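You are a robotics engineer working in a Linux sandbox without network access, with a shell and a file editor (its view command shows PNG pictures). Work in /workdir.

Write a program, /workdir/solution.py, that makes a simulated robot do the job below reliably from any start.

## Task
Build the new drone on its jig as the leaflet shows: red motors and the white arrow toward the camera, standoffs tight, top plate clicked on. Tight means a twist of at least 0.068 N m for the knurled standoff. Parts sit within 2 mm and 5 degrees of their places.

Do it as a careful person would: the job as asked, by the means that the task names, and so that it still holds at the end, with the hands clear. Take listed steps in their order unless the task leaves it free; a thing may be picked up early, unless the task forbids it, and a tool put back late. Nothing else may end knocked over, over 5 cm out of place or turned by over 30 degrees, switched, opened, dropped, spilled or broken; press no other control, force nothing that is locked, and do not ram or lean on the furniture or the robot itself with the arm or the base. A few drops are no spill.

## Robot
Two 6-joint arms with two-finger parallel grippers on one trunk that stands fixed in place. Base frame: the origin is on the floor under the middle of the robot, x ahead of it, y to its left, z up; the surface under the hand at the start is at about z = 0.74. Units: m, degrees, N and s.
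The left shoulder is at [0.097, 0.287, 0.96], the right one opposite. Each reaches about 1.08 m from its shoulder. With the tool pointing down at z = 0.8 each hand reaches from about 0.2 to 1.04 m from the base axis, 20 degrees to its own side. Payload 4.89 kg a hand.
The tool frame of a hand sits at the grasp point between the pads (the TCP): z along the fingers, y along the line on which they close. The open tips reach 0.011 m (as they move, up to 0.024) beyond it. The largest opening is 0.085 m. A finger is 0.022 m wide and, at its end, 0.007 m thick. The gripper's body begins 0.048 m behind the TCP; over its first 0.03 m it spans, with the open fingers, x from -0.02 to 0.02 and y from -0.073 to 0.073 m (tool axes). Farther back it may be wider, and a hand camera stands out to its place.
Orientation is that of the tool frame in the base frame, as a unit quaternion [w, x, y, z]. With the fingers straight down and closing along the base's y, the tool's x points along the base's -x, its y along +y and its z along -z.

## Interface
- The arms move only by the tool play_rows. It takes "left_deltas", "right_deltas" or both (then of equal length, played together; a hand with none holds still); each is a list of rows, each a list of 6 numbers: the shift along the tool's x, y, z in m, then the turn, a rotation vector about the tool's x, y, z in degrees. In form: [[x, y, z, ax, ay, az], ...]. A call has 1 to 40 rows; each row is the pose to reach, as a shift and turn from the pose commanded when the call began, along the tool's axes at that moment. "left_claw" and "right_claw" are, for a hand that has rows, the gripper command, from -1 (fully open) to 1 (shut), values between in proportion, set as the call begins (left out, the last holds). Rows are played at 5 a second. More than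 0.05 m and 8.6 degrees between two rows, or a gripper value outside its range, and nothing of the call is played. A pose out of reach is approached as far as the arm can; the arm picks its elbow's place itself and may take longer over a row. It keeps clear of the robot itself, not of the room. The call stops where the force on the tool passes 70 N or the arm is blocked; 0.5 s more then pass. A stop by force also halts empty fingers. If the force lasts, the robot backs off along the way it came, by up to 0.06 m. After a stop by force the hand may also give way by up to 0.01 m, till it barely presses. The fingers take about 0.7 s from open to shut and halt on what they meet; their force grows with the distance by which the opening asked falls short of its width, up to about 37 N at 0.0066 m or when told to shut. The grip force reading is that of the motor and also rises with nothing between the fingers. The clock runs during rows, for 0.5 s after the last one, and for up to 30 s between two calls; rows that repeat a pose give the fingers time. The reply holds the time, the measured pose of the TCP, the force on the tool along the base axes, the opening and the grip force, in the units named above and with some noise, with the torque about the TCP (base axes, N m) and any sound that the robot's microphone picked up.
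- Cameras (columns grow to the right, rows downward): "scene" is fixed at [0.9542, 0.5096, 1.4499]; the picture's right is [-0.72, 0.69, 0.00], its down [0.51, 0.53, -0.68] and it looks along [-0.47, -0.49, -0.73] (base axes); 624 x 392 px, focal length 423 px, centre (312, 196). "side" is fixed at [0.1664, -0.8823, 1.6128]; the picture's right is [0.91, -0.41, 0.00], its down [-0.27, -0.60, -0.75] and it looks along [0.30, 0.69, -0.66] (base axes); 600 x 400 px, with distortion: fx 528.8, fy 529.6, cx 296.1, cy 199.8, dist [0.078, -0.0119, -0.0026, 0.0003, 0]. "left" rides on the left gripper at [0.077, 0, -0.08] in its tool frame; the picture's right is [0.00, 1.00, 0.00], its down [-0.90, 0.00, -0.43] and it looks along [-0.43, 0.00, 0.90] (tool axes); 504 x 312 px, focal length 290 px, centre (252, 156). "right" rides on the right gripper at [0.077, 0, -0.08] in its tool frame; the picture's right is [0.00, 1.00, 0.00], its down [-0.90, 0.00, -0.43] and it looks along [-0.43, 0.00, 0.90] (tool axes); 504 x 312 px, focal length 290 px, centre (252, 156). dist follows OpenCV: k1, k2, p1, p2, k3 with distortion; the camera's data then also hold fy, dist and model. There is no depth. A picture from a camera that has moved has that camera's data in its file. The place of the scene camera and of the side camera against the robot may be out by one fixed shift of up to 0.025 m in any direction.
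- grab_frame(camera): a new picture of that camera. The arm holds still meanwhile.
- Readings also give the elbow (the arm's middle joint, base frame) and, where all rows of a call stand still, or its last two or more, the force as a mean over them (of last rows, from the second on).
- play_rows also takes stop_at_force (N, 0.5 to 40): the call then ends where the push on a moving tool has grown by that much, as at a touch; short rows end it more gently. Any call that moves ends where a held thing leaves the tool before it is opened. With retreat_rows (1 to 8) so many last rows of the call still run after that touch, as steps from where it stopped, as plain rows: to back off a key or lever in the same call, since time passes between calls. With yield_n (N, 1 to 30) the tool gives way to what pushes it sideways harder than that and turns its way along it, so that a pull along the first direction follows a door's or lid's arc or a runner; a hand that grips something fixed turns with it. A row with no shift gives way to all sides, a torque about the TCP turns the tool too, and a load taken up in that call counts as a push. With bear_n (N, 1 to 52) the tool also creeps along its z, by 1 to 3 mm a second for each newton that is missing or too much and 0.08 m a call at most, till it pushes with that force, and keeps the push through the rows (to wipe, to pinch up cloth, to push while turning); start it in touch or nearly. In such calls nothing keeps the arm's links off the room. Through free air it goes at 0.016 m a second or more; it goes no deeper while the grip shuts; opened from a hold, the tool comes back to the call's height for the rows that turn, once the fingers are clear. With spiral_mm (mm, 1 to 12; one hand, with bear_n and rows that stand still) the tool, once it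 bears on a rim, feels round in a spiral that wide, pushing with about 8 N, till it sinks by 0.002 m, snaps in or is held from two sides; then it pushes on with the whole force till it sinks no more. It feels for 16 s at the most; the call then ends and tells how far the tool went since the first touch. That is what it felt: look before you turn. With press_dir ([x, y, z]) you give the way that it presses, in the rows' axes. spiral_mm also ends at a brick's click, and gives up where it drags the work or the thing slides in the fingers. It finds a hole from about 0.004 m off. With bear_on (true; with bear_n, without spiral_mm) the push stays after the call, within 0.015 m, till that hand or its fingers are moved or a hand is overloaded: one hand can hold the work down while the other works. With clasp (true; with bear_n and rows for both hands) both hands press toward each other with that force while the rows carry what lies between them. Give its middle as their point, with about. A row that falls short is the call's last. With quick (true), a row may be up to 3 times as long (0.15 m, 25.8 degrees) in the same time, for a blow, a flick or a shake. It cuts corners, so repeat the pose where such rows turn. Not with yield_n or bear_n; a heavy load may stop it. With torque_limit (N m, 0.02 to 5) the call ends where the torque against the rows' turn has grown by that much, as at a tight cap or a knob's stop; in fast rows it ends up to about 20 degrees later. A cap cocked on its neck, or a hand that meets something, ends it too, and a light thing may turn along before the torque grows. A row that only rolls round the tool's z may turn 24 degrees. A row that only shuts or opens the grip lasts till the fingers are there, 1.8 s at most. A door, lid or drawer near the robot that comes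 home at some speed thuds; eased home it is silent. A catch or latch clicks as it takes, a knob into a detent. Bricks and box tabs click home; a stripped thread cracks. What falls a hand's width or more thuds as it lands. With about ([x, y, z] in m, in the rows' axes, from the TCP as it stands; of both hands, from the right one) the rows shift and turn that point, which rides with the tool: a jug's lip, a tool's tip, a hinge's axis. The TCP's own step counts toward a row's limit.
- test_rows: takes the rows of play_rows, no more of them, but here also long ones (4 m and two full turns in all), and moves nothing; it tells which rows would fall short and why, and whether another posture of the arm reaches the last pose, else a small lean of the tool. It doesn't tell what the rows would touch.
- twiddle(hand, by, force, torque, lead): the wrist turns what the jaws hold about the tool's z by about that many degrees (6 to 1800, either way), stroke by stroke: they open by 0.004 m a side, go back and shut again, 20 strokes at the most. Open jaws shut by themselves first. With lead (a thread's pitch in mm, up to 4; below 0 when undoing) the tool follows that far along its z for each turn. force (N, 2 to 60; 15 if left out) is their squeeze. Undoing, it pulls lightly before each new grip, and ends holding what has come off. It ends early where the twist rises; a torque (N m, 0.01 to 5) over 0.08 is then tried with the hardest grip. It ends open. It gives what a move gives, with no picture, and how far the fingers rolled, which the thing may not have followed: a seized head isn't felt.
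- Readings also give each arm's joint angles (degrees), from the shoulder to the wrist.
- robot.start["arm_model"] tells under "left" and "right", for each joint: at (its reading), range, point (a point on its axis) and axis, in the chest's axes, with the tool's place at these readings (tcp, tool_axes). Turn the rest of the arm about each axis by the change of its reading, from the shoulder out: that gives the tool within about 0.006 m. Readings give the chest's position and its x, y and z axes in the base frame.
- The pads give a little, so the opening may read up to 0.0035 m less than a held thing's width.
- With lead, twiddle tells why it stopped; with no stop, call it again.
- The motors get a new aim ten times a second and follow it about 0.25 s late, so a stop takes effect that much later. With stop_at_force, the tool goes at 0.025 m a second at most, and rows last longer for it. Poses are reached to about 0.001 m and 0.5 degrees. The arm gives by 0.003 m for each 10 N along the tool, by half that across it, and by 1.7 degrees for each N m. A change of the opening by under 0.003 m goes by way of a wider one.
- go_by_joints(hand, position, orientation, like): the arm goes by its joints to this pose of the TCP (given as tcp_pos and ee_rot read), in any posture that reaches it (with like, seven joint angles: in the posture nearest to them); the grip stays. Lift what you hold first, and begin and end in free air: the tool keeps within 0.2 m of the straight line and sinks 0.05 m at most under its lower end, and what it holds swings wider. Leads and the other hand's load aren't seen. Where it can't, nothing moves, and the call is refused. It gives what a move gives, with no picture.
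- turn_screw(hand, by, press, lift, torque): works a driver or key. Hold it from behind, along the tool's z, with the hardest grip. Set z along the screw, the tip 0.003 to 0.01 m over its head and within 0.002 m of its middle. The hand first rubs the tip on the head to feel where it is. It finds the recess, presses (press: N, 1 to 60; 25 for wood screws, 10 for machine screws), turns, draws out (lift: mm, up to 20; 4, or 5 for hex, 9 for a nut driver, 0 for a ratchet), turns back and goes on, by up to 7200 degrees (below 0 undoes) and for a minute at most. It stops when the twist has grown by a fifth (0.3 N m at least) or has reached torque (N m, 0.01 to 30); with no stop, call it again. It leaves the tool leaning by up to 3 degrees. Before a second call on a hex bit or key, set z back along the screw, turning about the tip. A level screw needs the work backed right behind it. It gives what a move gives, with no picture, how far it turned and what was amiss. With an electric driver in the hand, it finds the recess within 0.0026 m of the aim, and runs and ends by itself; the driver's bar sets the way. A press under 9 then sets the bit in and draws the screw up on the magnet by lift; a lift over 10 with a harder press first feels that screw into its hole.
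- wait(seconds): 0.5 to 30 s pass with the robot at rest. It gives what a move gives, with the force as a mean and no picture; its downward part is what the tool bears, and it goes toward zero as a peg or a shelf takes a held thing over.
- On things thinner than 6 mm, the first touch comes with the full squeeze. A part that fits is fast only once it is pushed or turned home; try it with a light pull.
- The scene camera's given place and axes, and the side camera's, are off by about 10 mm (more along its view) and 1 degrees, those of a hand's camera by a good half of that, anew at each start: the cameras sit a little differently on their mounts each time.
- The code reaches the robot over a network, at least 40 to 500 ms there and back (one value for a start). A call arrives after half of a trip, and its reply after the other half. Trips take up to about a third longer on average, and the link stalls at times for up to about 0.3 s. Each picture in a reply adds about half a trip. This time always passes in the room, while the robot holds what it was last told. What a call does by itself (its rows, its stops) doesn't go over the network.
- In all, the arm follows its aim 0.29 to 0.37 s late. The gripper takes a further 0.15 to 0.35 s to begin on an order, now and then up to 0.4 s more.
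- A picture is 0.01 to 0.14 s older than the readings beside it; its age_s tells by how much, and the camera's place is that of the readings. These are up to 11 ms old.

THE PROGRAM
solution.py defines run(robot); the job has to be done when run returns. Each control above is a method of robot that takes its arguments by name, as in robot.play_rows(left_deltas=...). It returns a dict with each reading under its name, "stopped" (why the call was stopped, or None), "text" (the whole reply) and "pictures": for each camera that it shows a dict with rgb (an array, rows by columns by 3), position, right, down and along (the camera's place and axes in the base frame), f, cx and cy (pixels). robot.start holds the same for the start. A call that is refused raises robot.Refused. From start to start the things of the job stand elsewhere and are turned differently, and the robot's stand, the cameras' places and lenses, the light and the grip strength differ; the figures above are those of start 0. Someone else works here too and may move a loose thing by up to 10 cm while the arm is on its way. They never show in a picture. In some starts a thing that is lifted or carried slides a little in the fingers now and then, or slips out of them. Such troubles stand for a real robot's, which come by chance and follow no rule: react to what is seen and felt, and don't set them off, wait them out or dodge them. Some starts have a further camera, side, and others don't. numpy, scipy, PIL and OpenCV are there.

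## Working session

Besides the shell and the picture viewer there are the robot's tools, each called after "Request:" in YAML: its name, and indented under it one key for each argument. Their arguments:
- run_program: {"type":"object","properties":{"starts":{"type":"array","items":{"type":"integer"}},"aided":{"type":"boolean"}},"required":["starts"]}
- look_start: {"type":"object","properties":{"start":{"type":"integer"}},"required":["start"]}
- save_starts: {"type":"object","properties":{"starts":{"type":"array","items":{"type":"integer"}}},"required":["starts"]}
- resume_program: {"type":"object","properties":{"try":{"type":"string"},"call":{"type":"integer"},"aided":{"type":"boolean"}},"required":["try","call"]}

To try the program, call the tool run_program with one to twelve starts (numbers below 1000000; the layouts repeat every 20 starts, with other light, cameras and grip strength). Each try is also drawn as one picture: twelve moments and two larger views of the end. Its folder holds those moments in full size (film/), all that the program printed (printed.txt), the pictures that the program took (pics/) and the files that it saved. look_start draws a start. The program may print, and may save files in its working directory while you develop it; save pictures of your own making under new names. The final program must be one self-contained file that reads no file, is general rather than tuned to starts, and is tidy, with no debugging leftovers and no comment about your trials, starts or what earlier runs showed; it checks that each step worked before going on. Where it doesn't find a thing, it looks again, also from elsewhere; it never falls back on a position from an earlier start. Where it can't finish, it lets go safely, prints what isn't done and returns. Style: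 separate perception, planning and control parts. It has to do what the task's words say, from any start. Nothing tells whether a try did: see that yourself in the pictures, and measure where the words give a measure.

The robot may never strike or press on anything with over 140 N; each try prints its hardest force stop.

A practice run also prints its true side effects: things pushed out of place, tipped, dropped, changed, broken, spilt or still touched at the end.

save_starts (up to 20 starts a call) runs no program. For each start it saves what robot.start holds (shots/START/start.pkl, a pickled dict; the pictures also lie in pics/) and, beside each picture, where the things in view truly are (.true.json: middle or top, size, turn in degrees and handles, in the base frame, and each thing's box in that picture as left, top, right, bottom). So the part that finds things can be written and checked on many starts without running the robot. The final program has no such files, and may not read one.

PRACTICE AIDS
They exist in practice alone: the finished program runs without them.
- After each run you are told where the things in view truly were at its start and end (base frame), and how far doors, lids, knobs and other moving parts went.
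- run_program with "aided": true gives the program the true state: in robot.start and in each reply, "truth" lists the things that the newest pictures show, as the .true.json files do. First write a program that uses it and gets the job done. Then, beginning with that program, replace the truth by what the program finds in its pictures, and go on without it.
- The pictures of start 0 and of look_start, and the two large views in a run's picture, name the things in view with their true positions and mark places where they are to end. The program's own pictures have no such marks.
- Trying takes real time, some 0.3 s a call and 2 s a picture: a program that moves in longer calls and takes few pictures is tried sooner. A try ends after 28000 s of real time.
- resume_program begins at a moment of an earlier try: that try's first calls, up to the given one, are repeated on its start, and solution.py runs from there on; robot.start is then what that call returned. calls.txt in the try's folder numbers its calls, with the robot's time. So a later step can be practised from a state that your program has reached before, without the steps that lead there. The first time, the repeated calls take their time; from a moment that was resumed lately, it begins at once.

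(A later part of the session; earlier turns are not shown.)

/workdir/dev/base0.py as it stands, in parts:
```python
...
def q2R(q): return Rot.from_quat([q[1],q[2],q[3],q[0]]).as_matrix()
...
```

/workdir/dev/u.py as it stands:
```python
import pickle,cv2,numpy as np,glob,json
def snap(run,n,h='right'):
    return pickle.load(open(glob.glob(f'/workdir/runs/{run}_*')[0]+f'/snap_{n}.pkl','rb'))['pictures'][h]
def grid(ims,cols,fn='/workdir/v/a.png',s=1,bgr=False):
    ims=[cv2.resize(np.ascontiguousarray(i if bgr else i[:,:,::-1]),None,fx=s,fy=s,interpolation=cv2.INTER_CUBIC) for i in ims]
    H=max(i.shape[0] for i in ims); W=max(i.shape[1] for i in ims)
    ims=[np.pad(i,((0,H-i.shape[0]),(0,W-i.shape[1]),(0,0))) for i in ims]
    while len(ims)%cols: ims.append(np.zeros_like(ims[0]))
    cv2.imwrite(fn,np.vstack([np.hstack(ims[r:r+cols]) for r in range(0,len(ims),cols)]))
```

View /workdir/v/a.png

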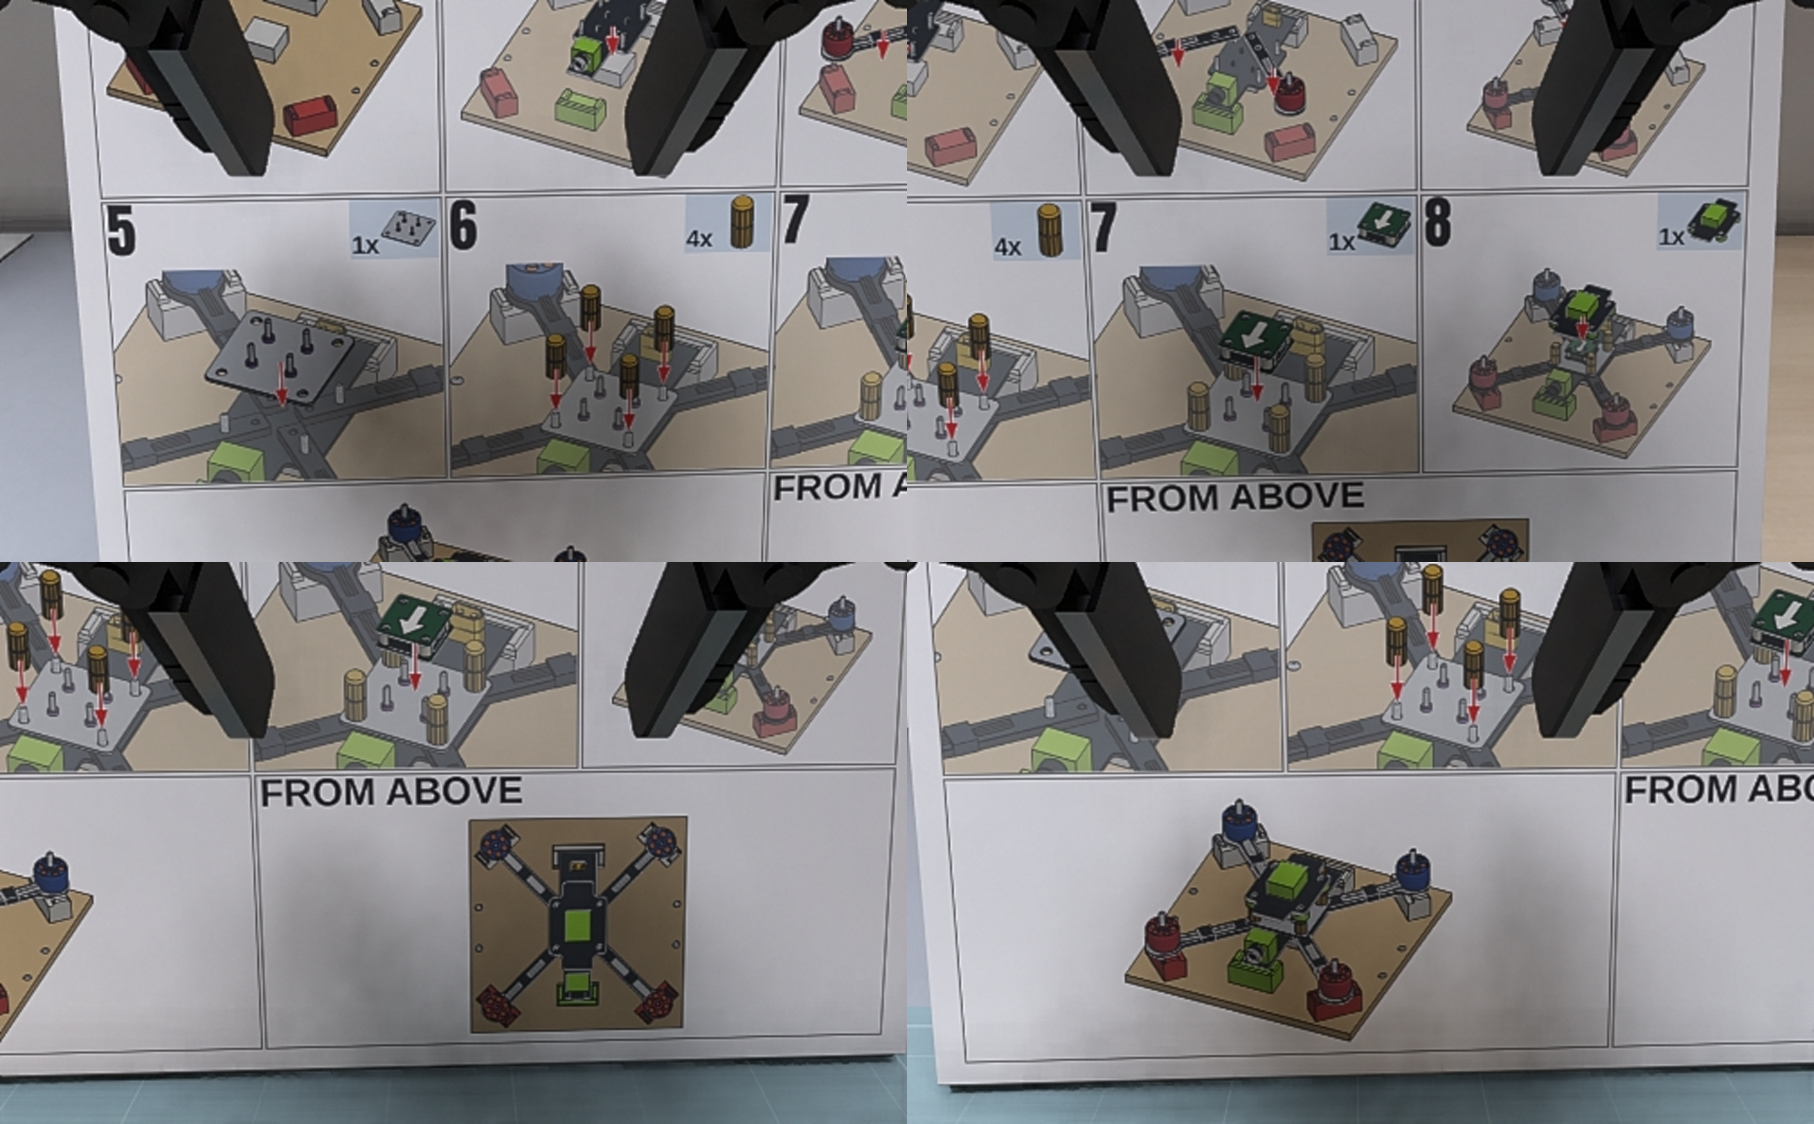

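View /workdir/v/b.png

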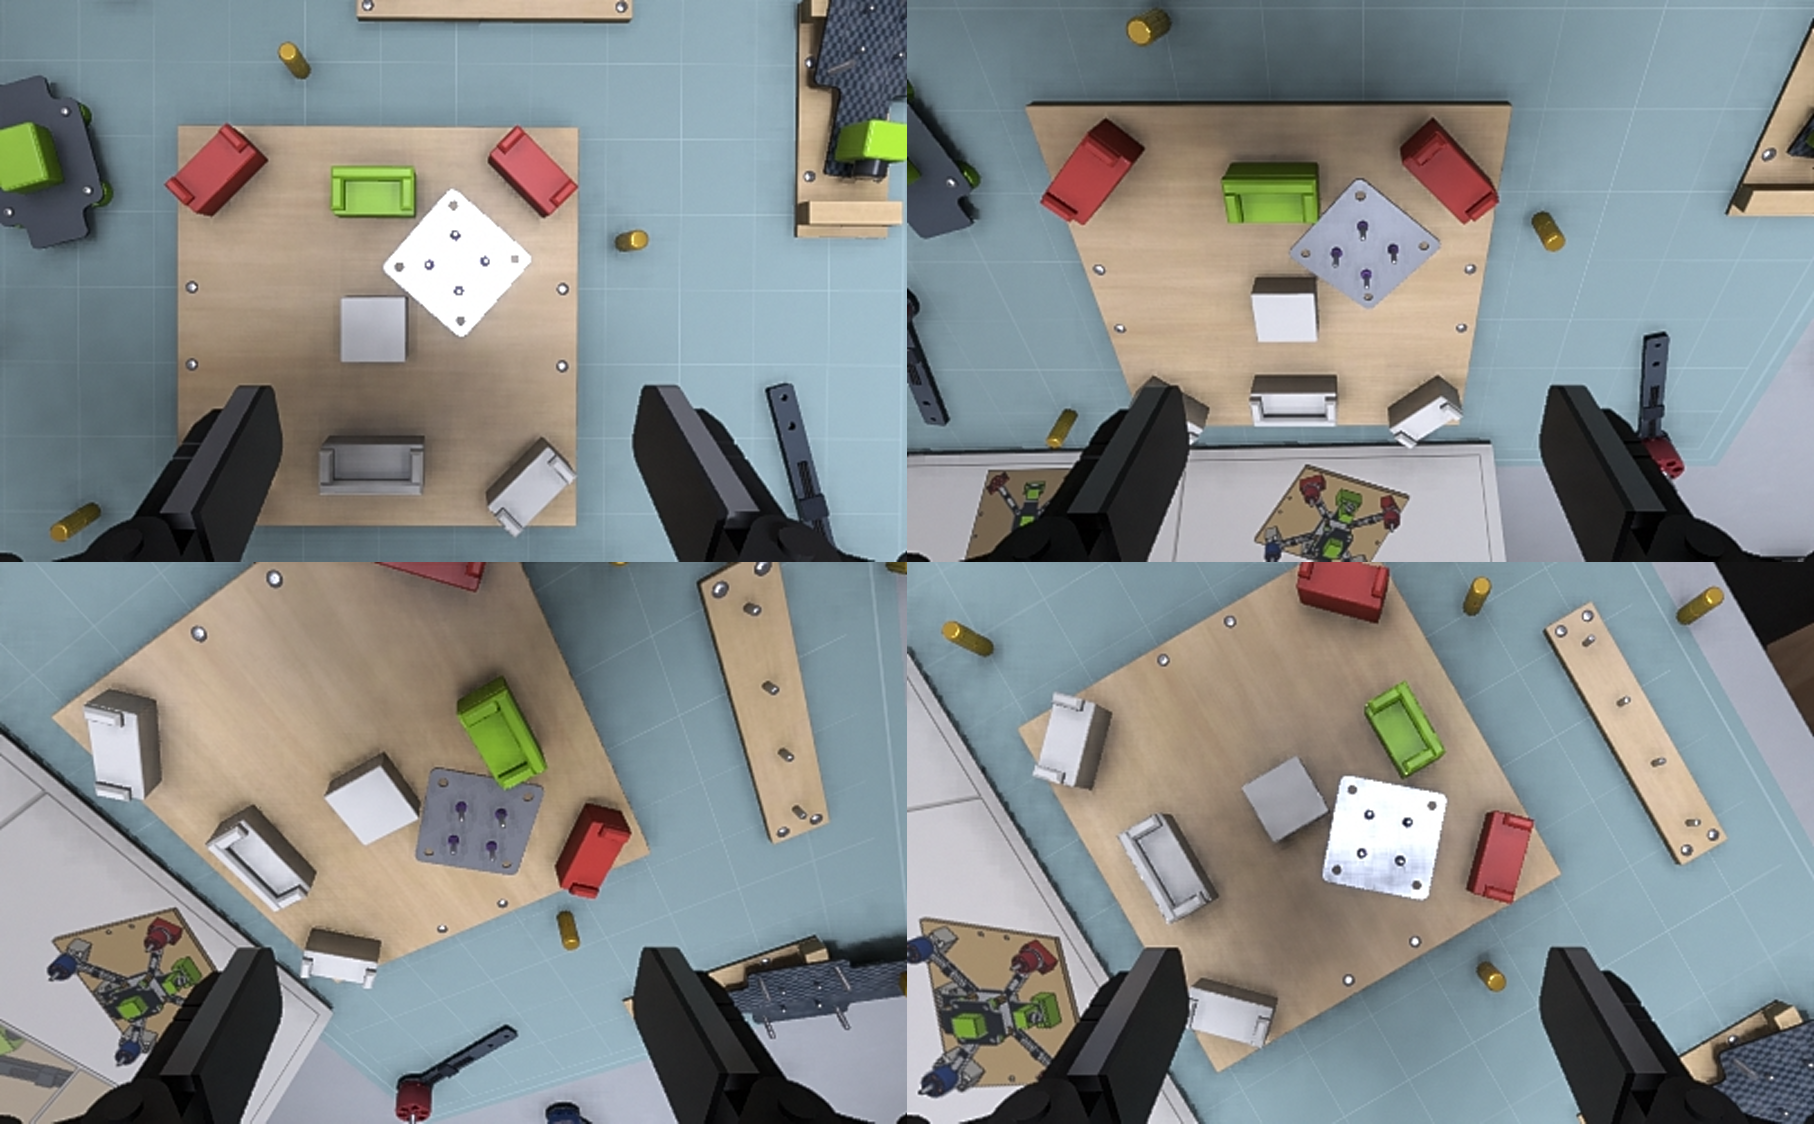

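View /workdir/v/c.png

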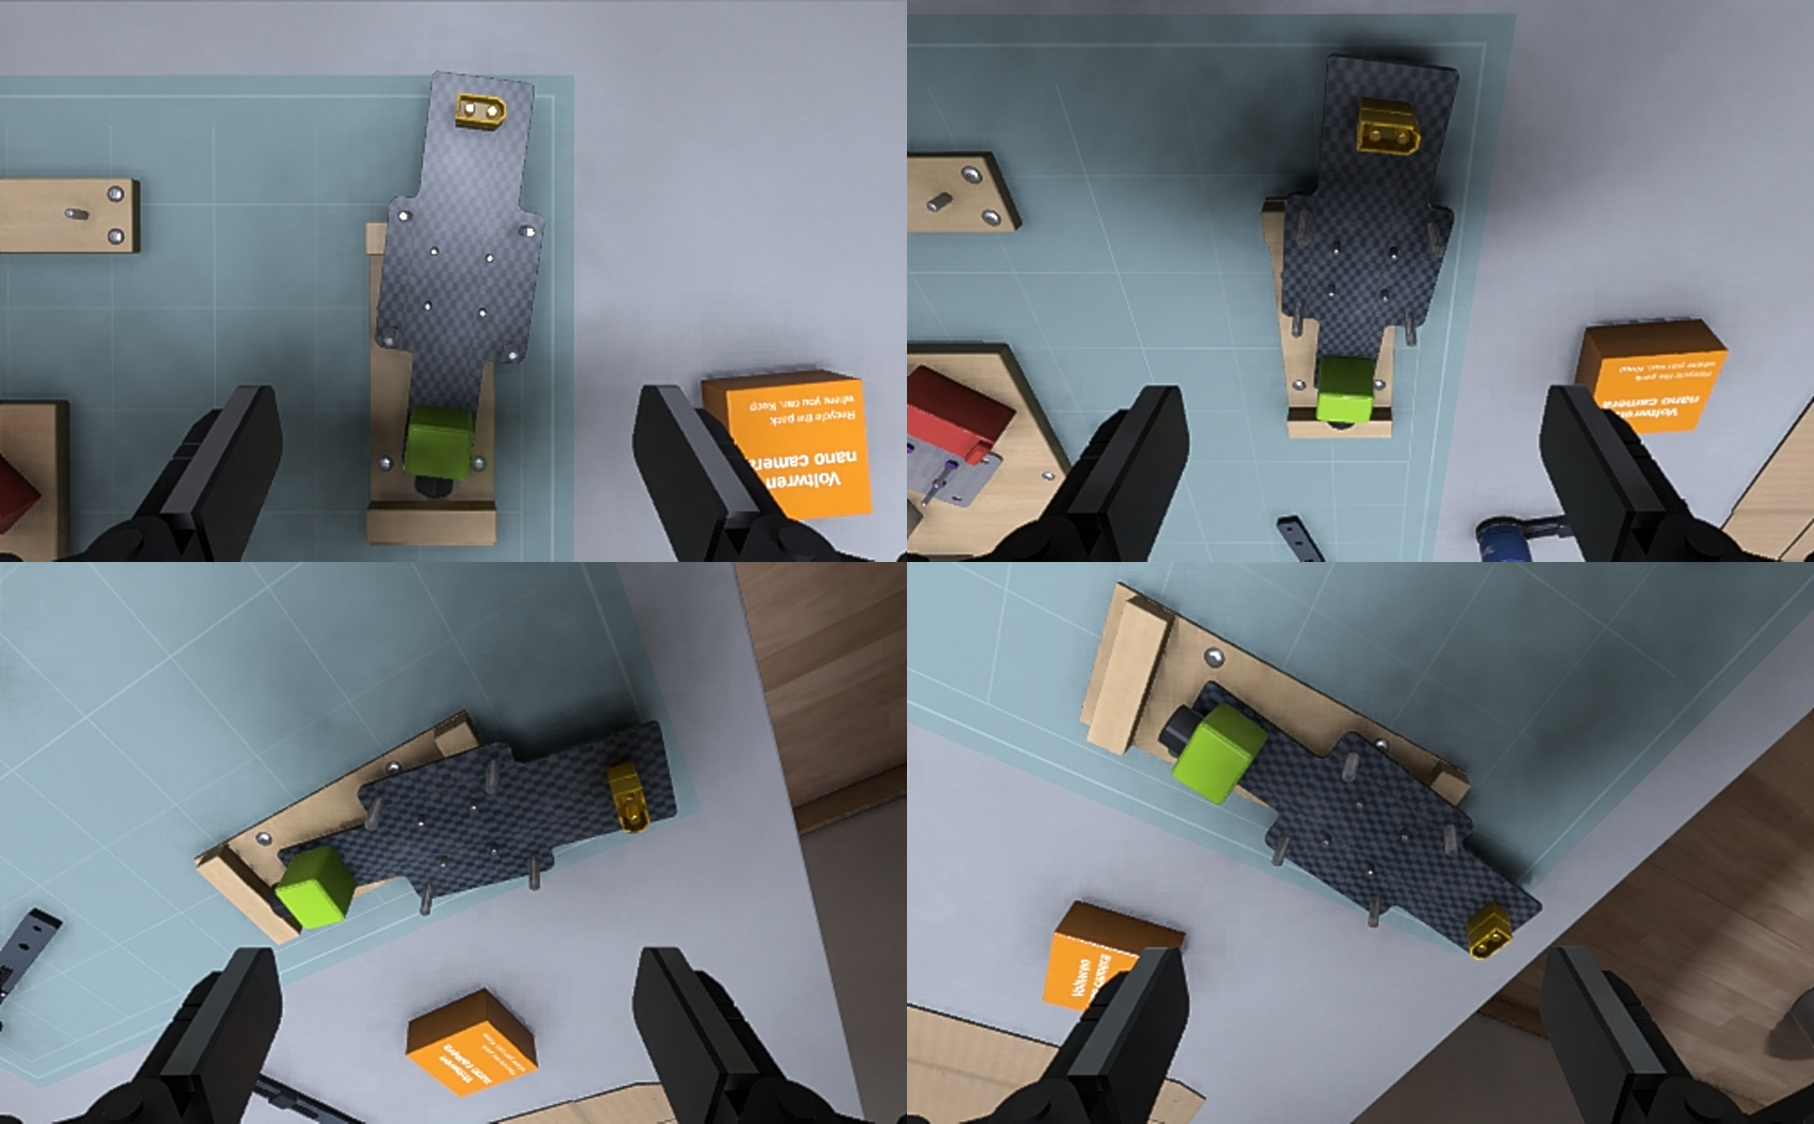

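```bash
cd /workdir/dev; python3 -c "
from u import *
grid([snap('003',f'arm{i}')['rgb'] for i in (0,1,2,5)],2,s=1.8)
grid([snap('003',f'{n}{i}')['rgb'][86:226,172:332] for n in ('cp','fc','tp') for i in (0,1,2,5)],4,'../v/b.png',s=2.9)
"
```

```text
(no output)
```

View /workdir/v/a.png

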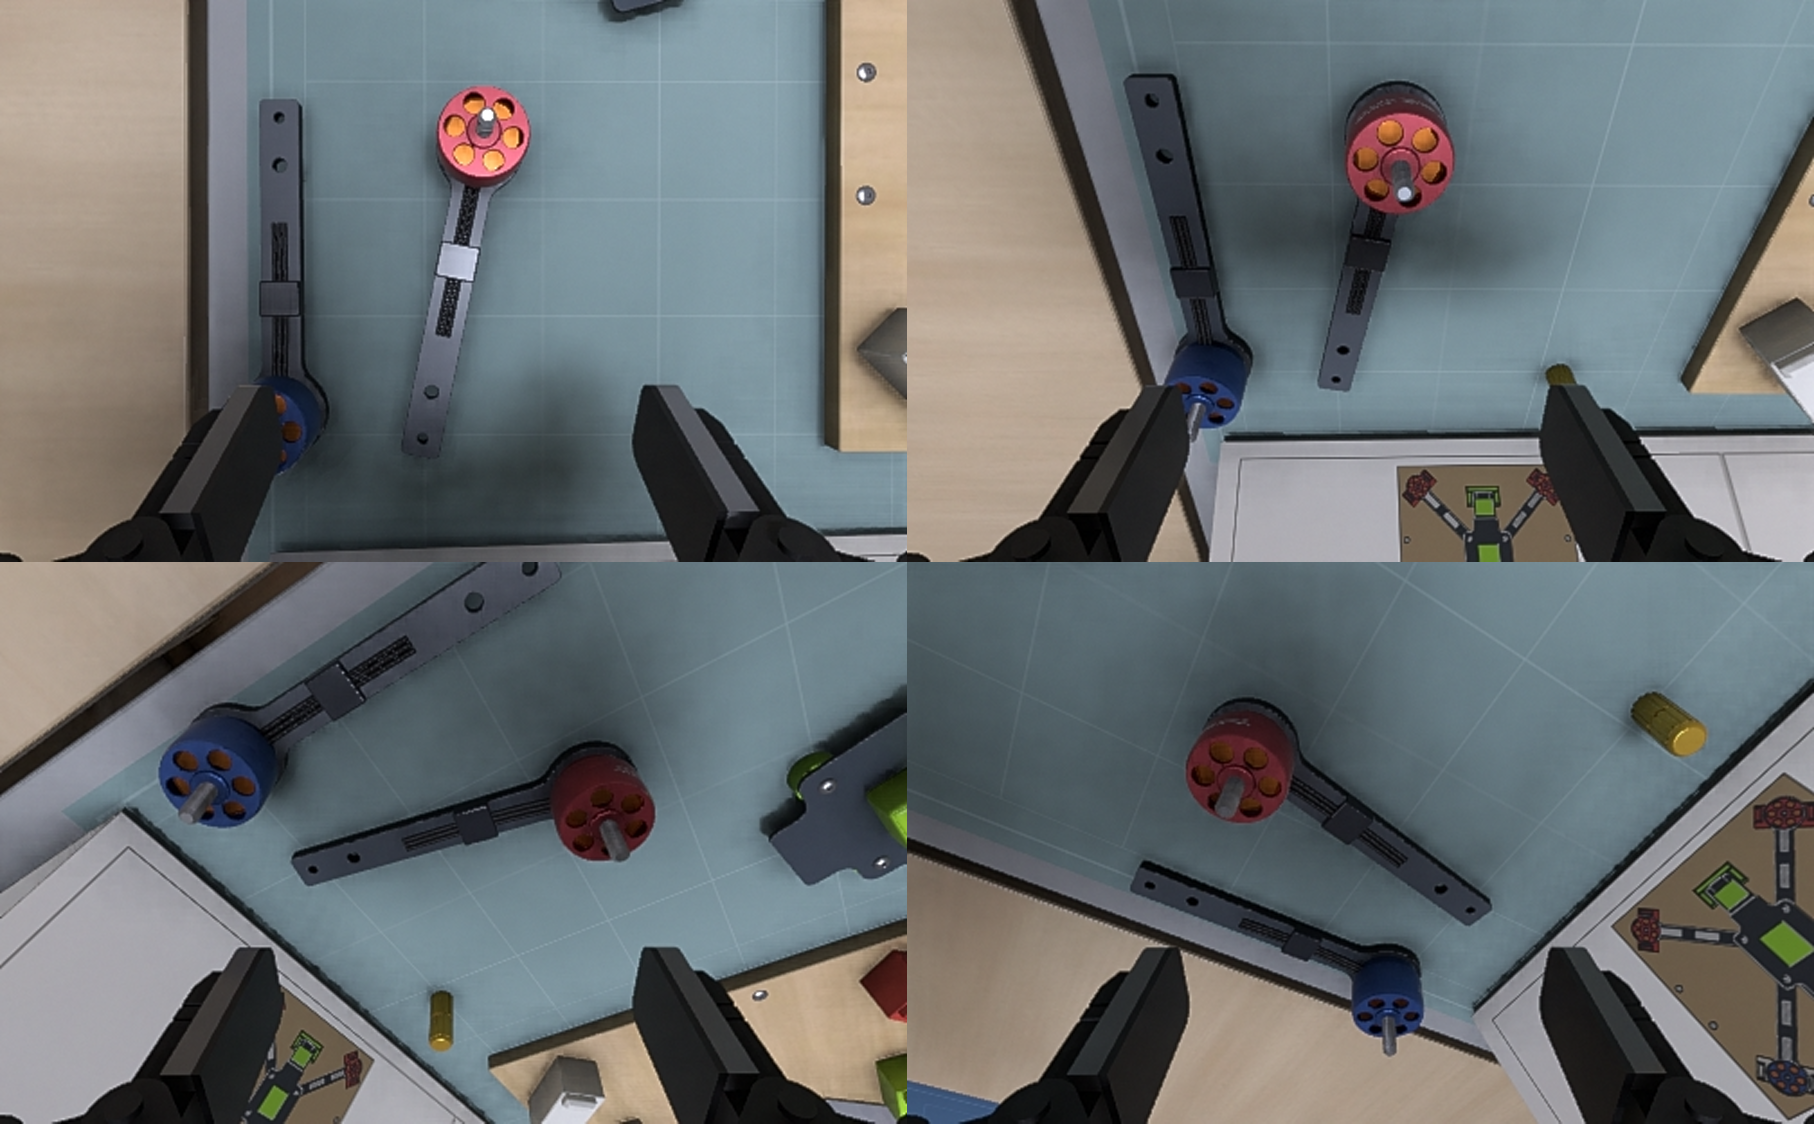

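View /workdir/v/b.png

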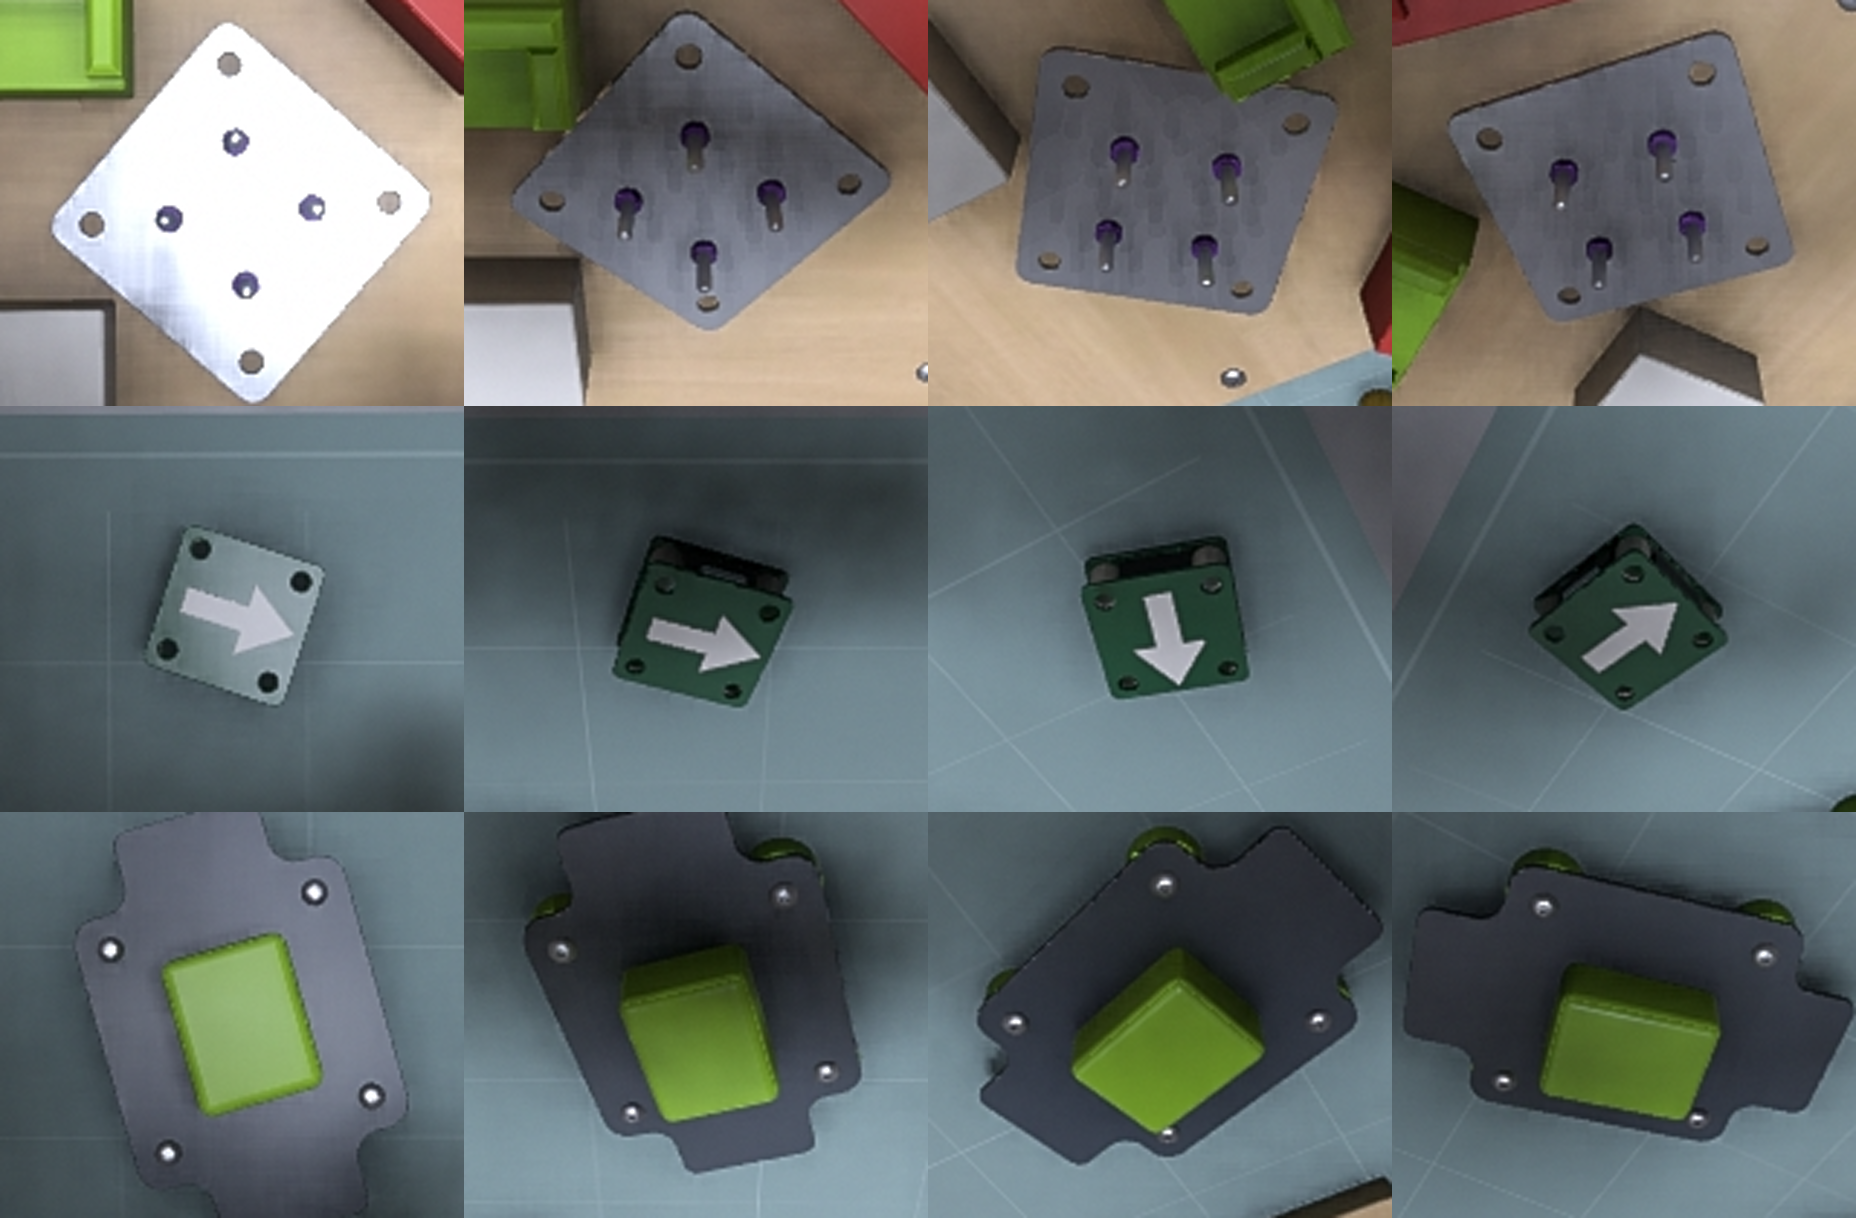

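```bash
cd /workdir/dev; python3 -c "
from u import *
S=[pickle.load(open(f'../shots/{i}/start.pkl','rb')) for i in range(20)]
grid([s['right' and 'pictures']['right']['rgb'] for s in S],4,s=0.92)
from base0 import *
for s in S[:8]:
  for h in ['left','right']:
    p=s['pictures'][h]; R=q2R(s[h+'_ee_rot'])
    C=np.array([p['right'],p['down'],p['along']]).T
    print(h,np.round(R.T@(p['position']-s[h+'_tcp_pos']),4),np.round(Rot.from_matrix(CAMR.T@R.T@C).as_rotvec(degrees=True),2),p['f'],p['cx'],p['cy'],p.get('dist'))
"
```

```text
left [ 0.0774 -0.0011 -0.0811] [-0.    0.15 -0.03] 289.5 252.0 156.0 None
right [ 0.0763  0.0006 -0.0791] [-0.01  0.14 -0.  ] 289.5 252.0 156.0 None
left [ 0.0776  0.0008 -0.0808] [0.05 0.04 0.05] 289.5 252.0 156.0 None
right [ 0.0763 -0.0006 -0.0794] [0.04 0.05 0.06] 289.5 252.0 156.0 None
left [ 0.0755  0.0003 -0.0811] [ 0.1  -0.05  0.01] 289.5 252.0 156.0 None
right [ 0.078  -0.0001 -0.0794] [ 0.1  -0.06  0.03] 289.5 252.0 156.0 None
left [ 0.0781 -0.0009 -0.081 ] [0.02 0.01 0.02] 289.5 252.0 156.0 None
right [ 0.0758  0.0004 -0.0794] [0.01 0.   0.02] 289.5 252.0 156.0 None
left [ 0.0778  0.0015 -0.0813] [ 0.04 -0.05 -0.06] 289.5 252.0 156.0 None
right [ 0.0765 -0.001  -0.079 ] [ 0.04 -0.02 -0.06] 289.5 252.0 156.0 None
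left [ 0.078  -0.0012 -0.0813] [ 0.03 -0.16 -0.01] 289.5 252.0 156.0 None
right [ 0.0757  0.0007 -0.0793] [ 0.11 -0.18 -0.03] 289.5 252.0 156.0 None
left [ 0.0785 -0.0006 -0.0812] [ 0.02 -0.01  0.04] 289.5 252.0 156.0 None
right [ 0.076  -0.0002 -0.0794] [ 0.02 -0.01  0.02] 289.5 252.0 156.0 None
left [ 0.0779  0.0003 -0.0809] [ 0.05  0.02 -0.07] 289.5 252.0 156.0 None
right [ 0.0761 -0.0005 -0.0794] [ 0.05  0.03 -0.07] 289.5 252.0 156.0 None
```

View /workdir/v/a.png

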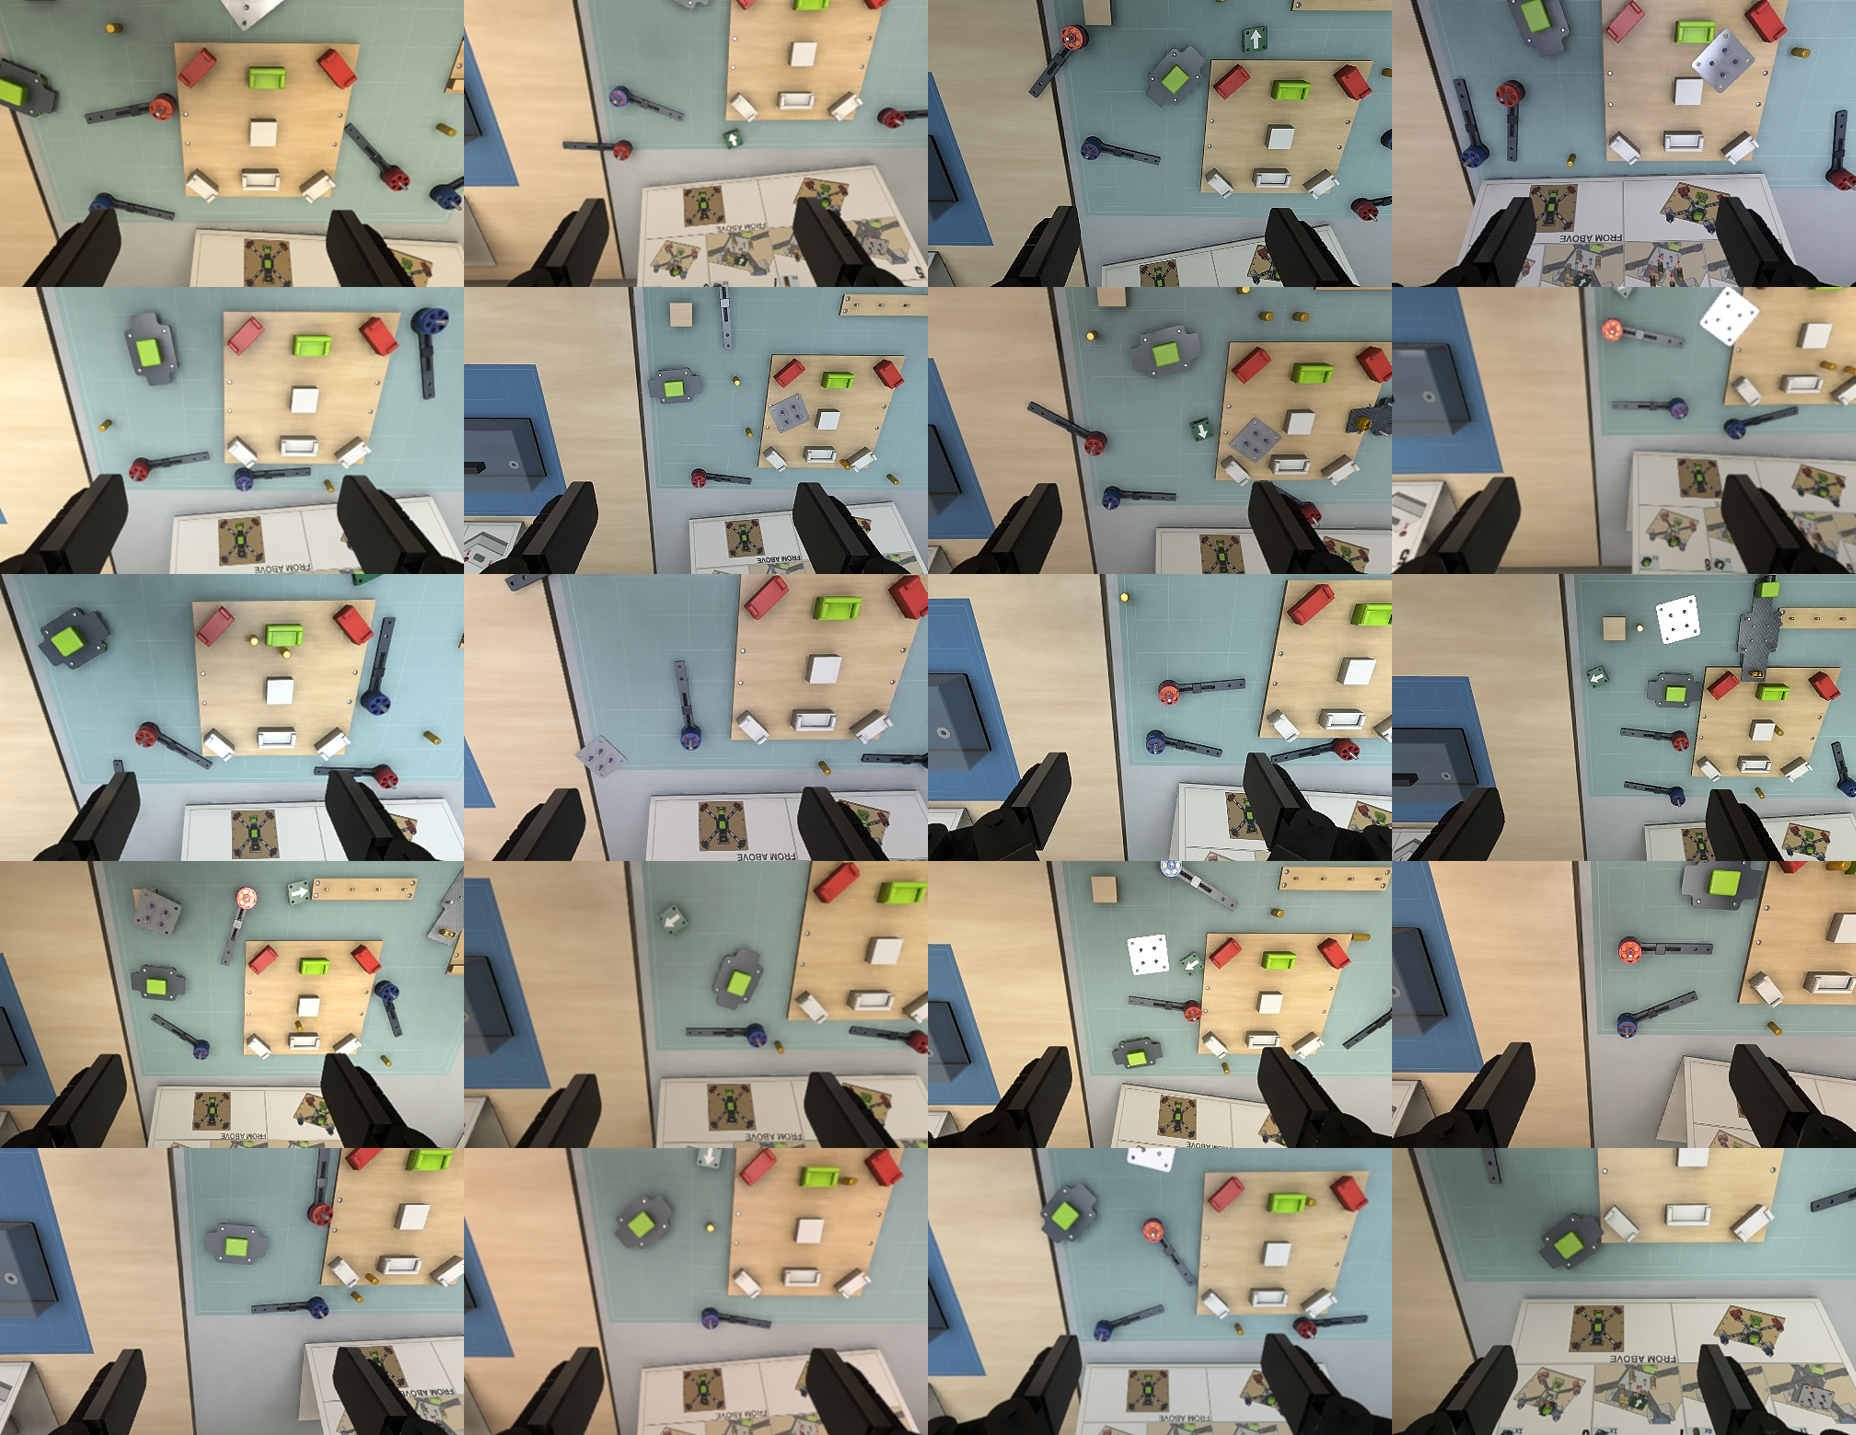

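```bash
cd /workdir/dev; cat > ba.py <<'EOF'
from u import *
from scipy.spatial.transform import Rotation as Rot
from scipy.optimize import least_squares
import itertools,sys
def camof(p,x):
    C=np.array([p['right'],p['down'],p['along']]).T
    U,_,V=np.linalg.svd(C); C=U@V
    return C@Rot.from_rotvec(x[:3]).as_matrix(), p['position']+C@x[3:6], p['f']*(1+x[6])
def rays(p,x,uv):
    R,c,f=camof(p,x)
    d=np.c_[(uv[:,0]-p['cx']-x[7])/f,(uv[:,1]-p['cy']-x[8])/f]
    d=d*(1+x[9]*(d**2).sum(1,keepdims=True))
    d=np.c_[d,np.ones(len(uv))]@R.T
    return c,d/np.linalg.norm(d,axis=1,keepdims=True)
if __name__=='__main__':
    names=[f'{n}{k}' for n in ['jig','bp','arm','cp','fc','ks','tp'] for k in range(7)]+['l0','l1','l2','l3']
    P=[snap('003',n) for n in names]
    sift=cv2.SIFT_create(contrastThreshold=0.02,enable_precise_upscale=True)
    F=[]
    for p in P:
        m=np.full((312,504),255,np.uint8); m[205:,:170]=0; m[205:,340:]=0
        k,d=sift.detectAndCompute(cv2.cvtColor(p['rgb'],cv2.COLOR_RGB2GRAY),m)
        F.append((np.array([a.pt for a in k])+0.5,d))
    bf=cv2.BFMatcher(); M=[]
    def res(x,M):
        o=[]
        for i,j,a,b in M:
            c1,d1=rays(P[i],x,a); c2,d2=rays(P[j],x,b)
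            n=np.cross(d1,d2); s=np.linalg.norm(n,axis=1); n/=s[:,None]
            t=np.abs((np.cross(c2-c1,d2)*n).sum(1)/s)
            o.append(n@(c2-c1)/np.maximum(t,0.1)*290)
        return np.concatenate(o)
    x=np.zeros(10)
    for i,j in itertools.combinations(range(len(P)),2):
        if np.linalg.norm(P[i]['position']-P[j]['position'])<0.03: continue
        m=[a for a,b in bf.knnMatch(F[i][1],F[j][1],k=2) if a.distance<0.65*b.distance]
        if len(m)<6: continue
        a=F[i][0][[q.queryIdx for q in m]]; b=F[j][0][[q.trainIdx for q in m]]
        k=np.abs(res(x,[(i,j,a,b)]))<20
        if k.sum()>5: M.append((i,j,a[k],b[k]))
    print(len(M),sum(len(m[2]) for m in M))
    for n in (6,7,9,10):
      for sc in ((3,1,0.4) if n==6 else (0.4,)):
        r=least_squares(lambda y:res(np.r_[y,np.zeros(10-n)],M),x[:n],loss='cauchy',f_scale=sc,x_scale=np.array([.01]*3+[.005]*3+[.01,1,1,.01])[:n])
        x[:n]=r.x
      print(n,np.round(np.degrees(x[:3]),3),np.round(x[3:6]*1000,2),np.round(x[6:],4),np.median(np.abs(r.fun)),r.cost)
      if n==6: np.save('cal003.npy',x)
EOF
time python3 ba.py
```

```text
63 1099
6 [0.114 0.072 0.086] [-0.92 -1.29 -8.47] [0. 0. 0. 0.] 0.4518027598656346 162.95713234421032
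7 [0.107 0.076 0.086] [-0.93 -1.29 -9.1 ] [0.0037 0.     0.     0.    ] 0.4488554116303664 162.7805065955924
9 [0.42  0.093 0.099] [-0.77 -1.71 -8.29] [ 0.      0.3341 -2.2616  0.    ] 0.42061538751320754 160.5473803328476
10 [0.312 0.128 0.093] [-0.76 -1.65 -8.19] [ 1.1000e-03  5.3200e-01 -1.6334e+00  4.5000e-03] 0.4210730132069358 159.95602489912355
real	0m17.790s
user	0m21.757s
sys	0m0.741s
```

```bash
cd /workdir/dev; cat > ortho0.py <<'EOF'
from ba import *
def ortho(p,x,c,yaw,half,z,s):
    R,C,f=camof(p,x)
    g=np.arange(-half[0]*s,half[0]*s+1)/s; h=np.arange(half[1]*s,-half[1]*s-1,-1)/s
    X,Y=np.meshgrid(g,h); a=np.radians(yaw)
    W=np.stack([c[0]+(X*np.cos(a)-Y*np.sin(a))/1000,c[1]+(X*np.sin(a)+Y*np.cos(a))/1000,X*0+z],-1)
    q=(W-C)@R
    im=cv2.remap(p['rgb'],(q[...,0]/q[...,2]*f+p['cx']-.5).astype('f'),(q[...,1]/q[...,2]*f+p['cy']-.5).astype('f'),cv2.INTER_CUBIC)
    im=np.clip(255*(im/255.)**0.75,0,255).astype('uint8')
    for v in range(-200,200,10):
        for w in range(-200,200,10):
            cv2.circle(im,(int((v+half[0])*s),int((half[1]-w)*s)),1 if (v%50 or w%50) else 3,(255,0,255),-1)
    return im
if __name__=='__main__':
    x=np.load('cal003.npy')
    grid([ortho(snap('003','jig0'),x,(0.65,0),0,(115,115),z,4) for z in (0.748,0.766)],2)
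    grid([ortho(snap('003','arm0'),x,(0.694,-0.23),169,(65,20),0.744,7),ortho(snap('003','arm0'),x,(0.694,-0.23),169,(65,20),0.766,7),
       ortho(snap('003','tp0'),x,(0.562,-0.175),16,(65,35),0.75,7),ortho(snap('003','tp0'),x,(0.562,-0.175),16,(65,35),0.763,7),
       ortho(snap('003','cp0'),x,(0.613,0.041),139,(65,32),0.75,7),ortho(snap('003','fc0'),x,(0.456,-0.135),162+90,(40,20),0.751,11)],2,'../v/b.png')
EOF
python3 ortho0.py
```

```text
(no output)
```

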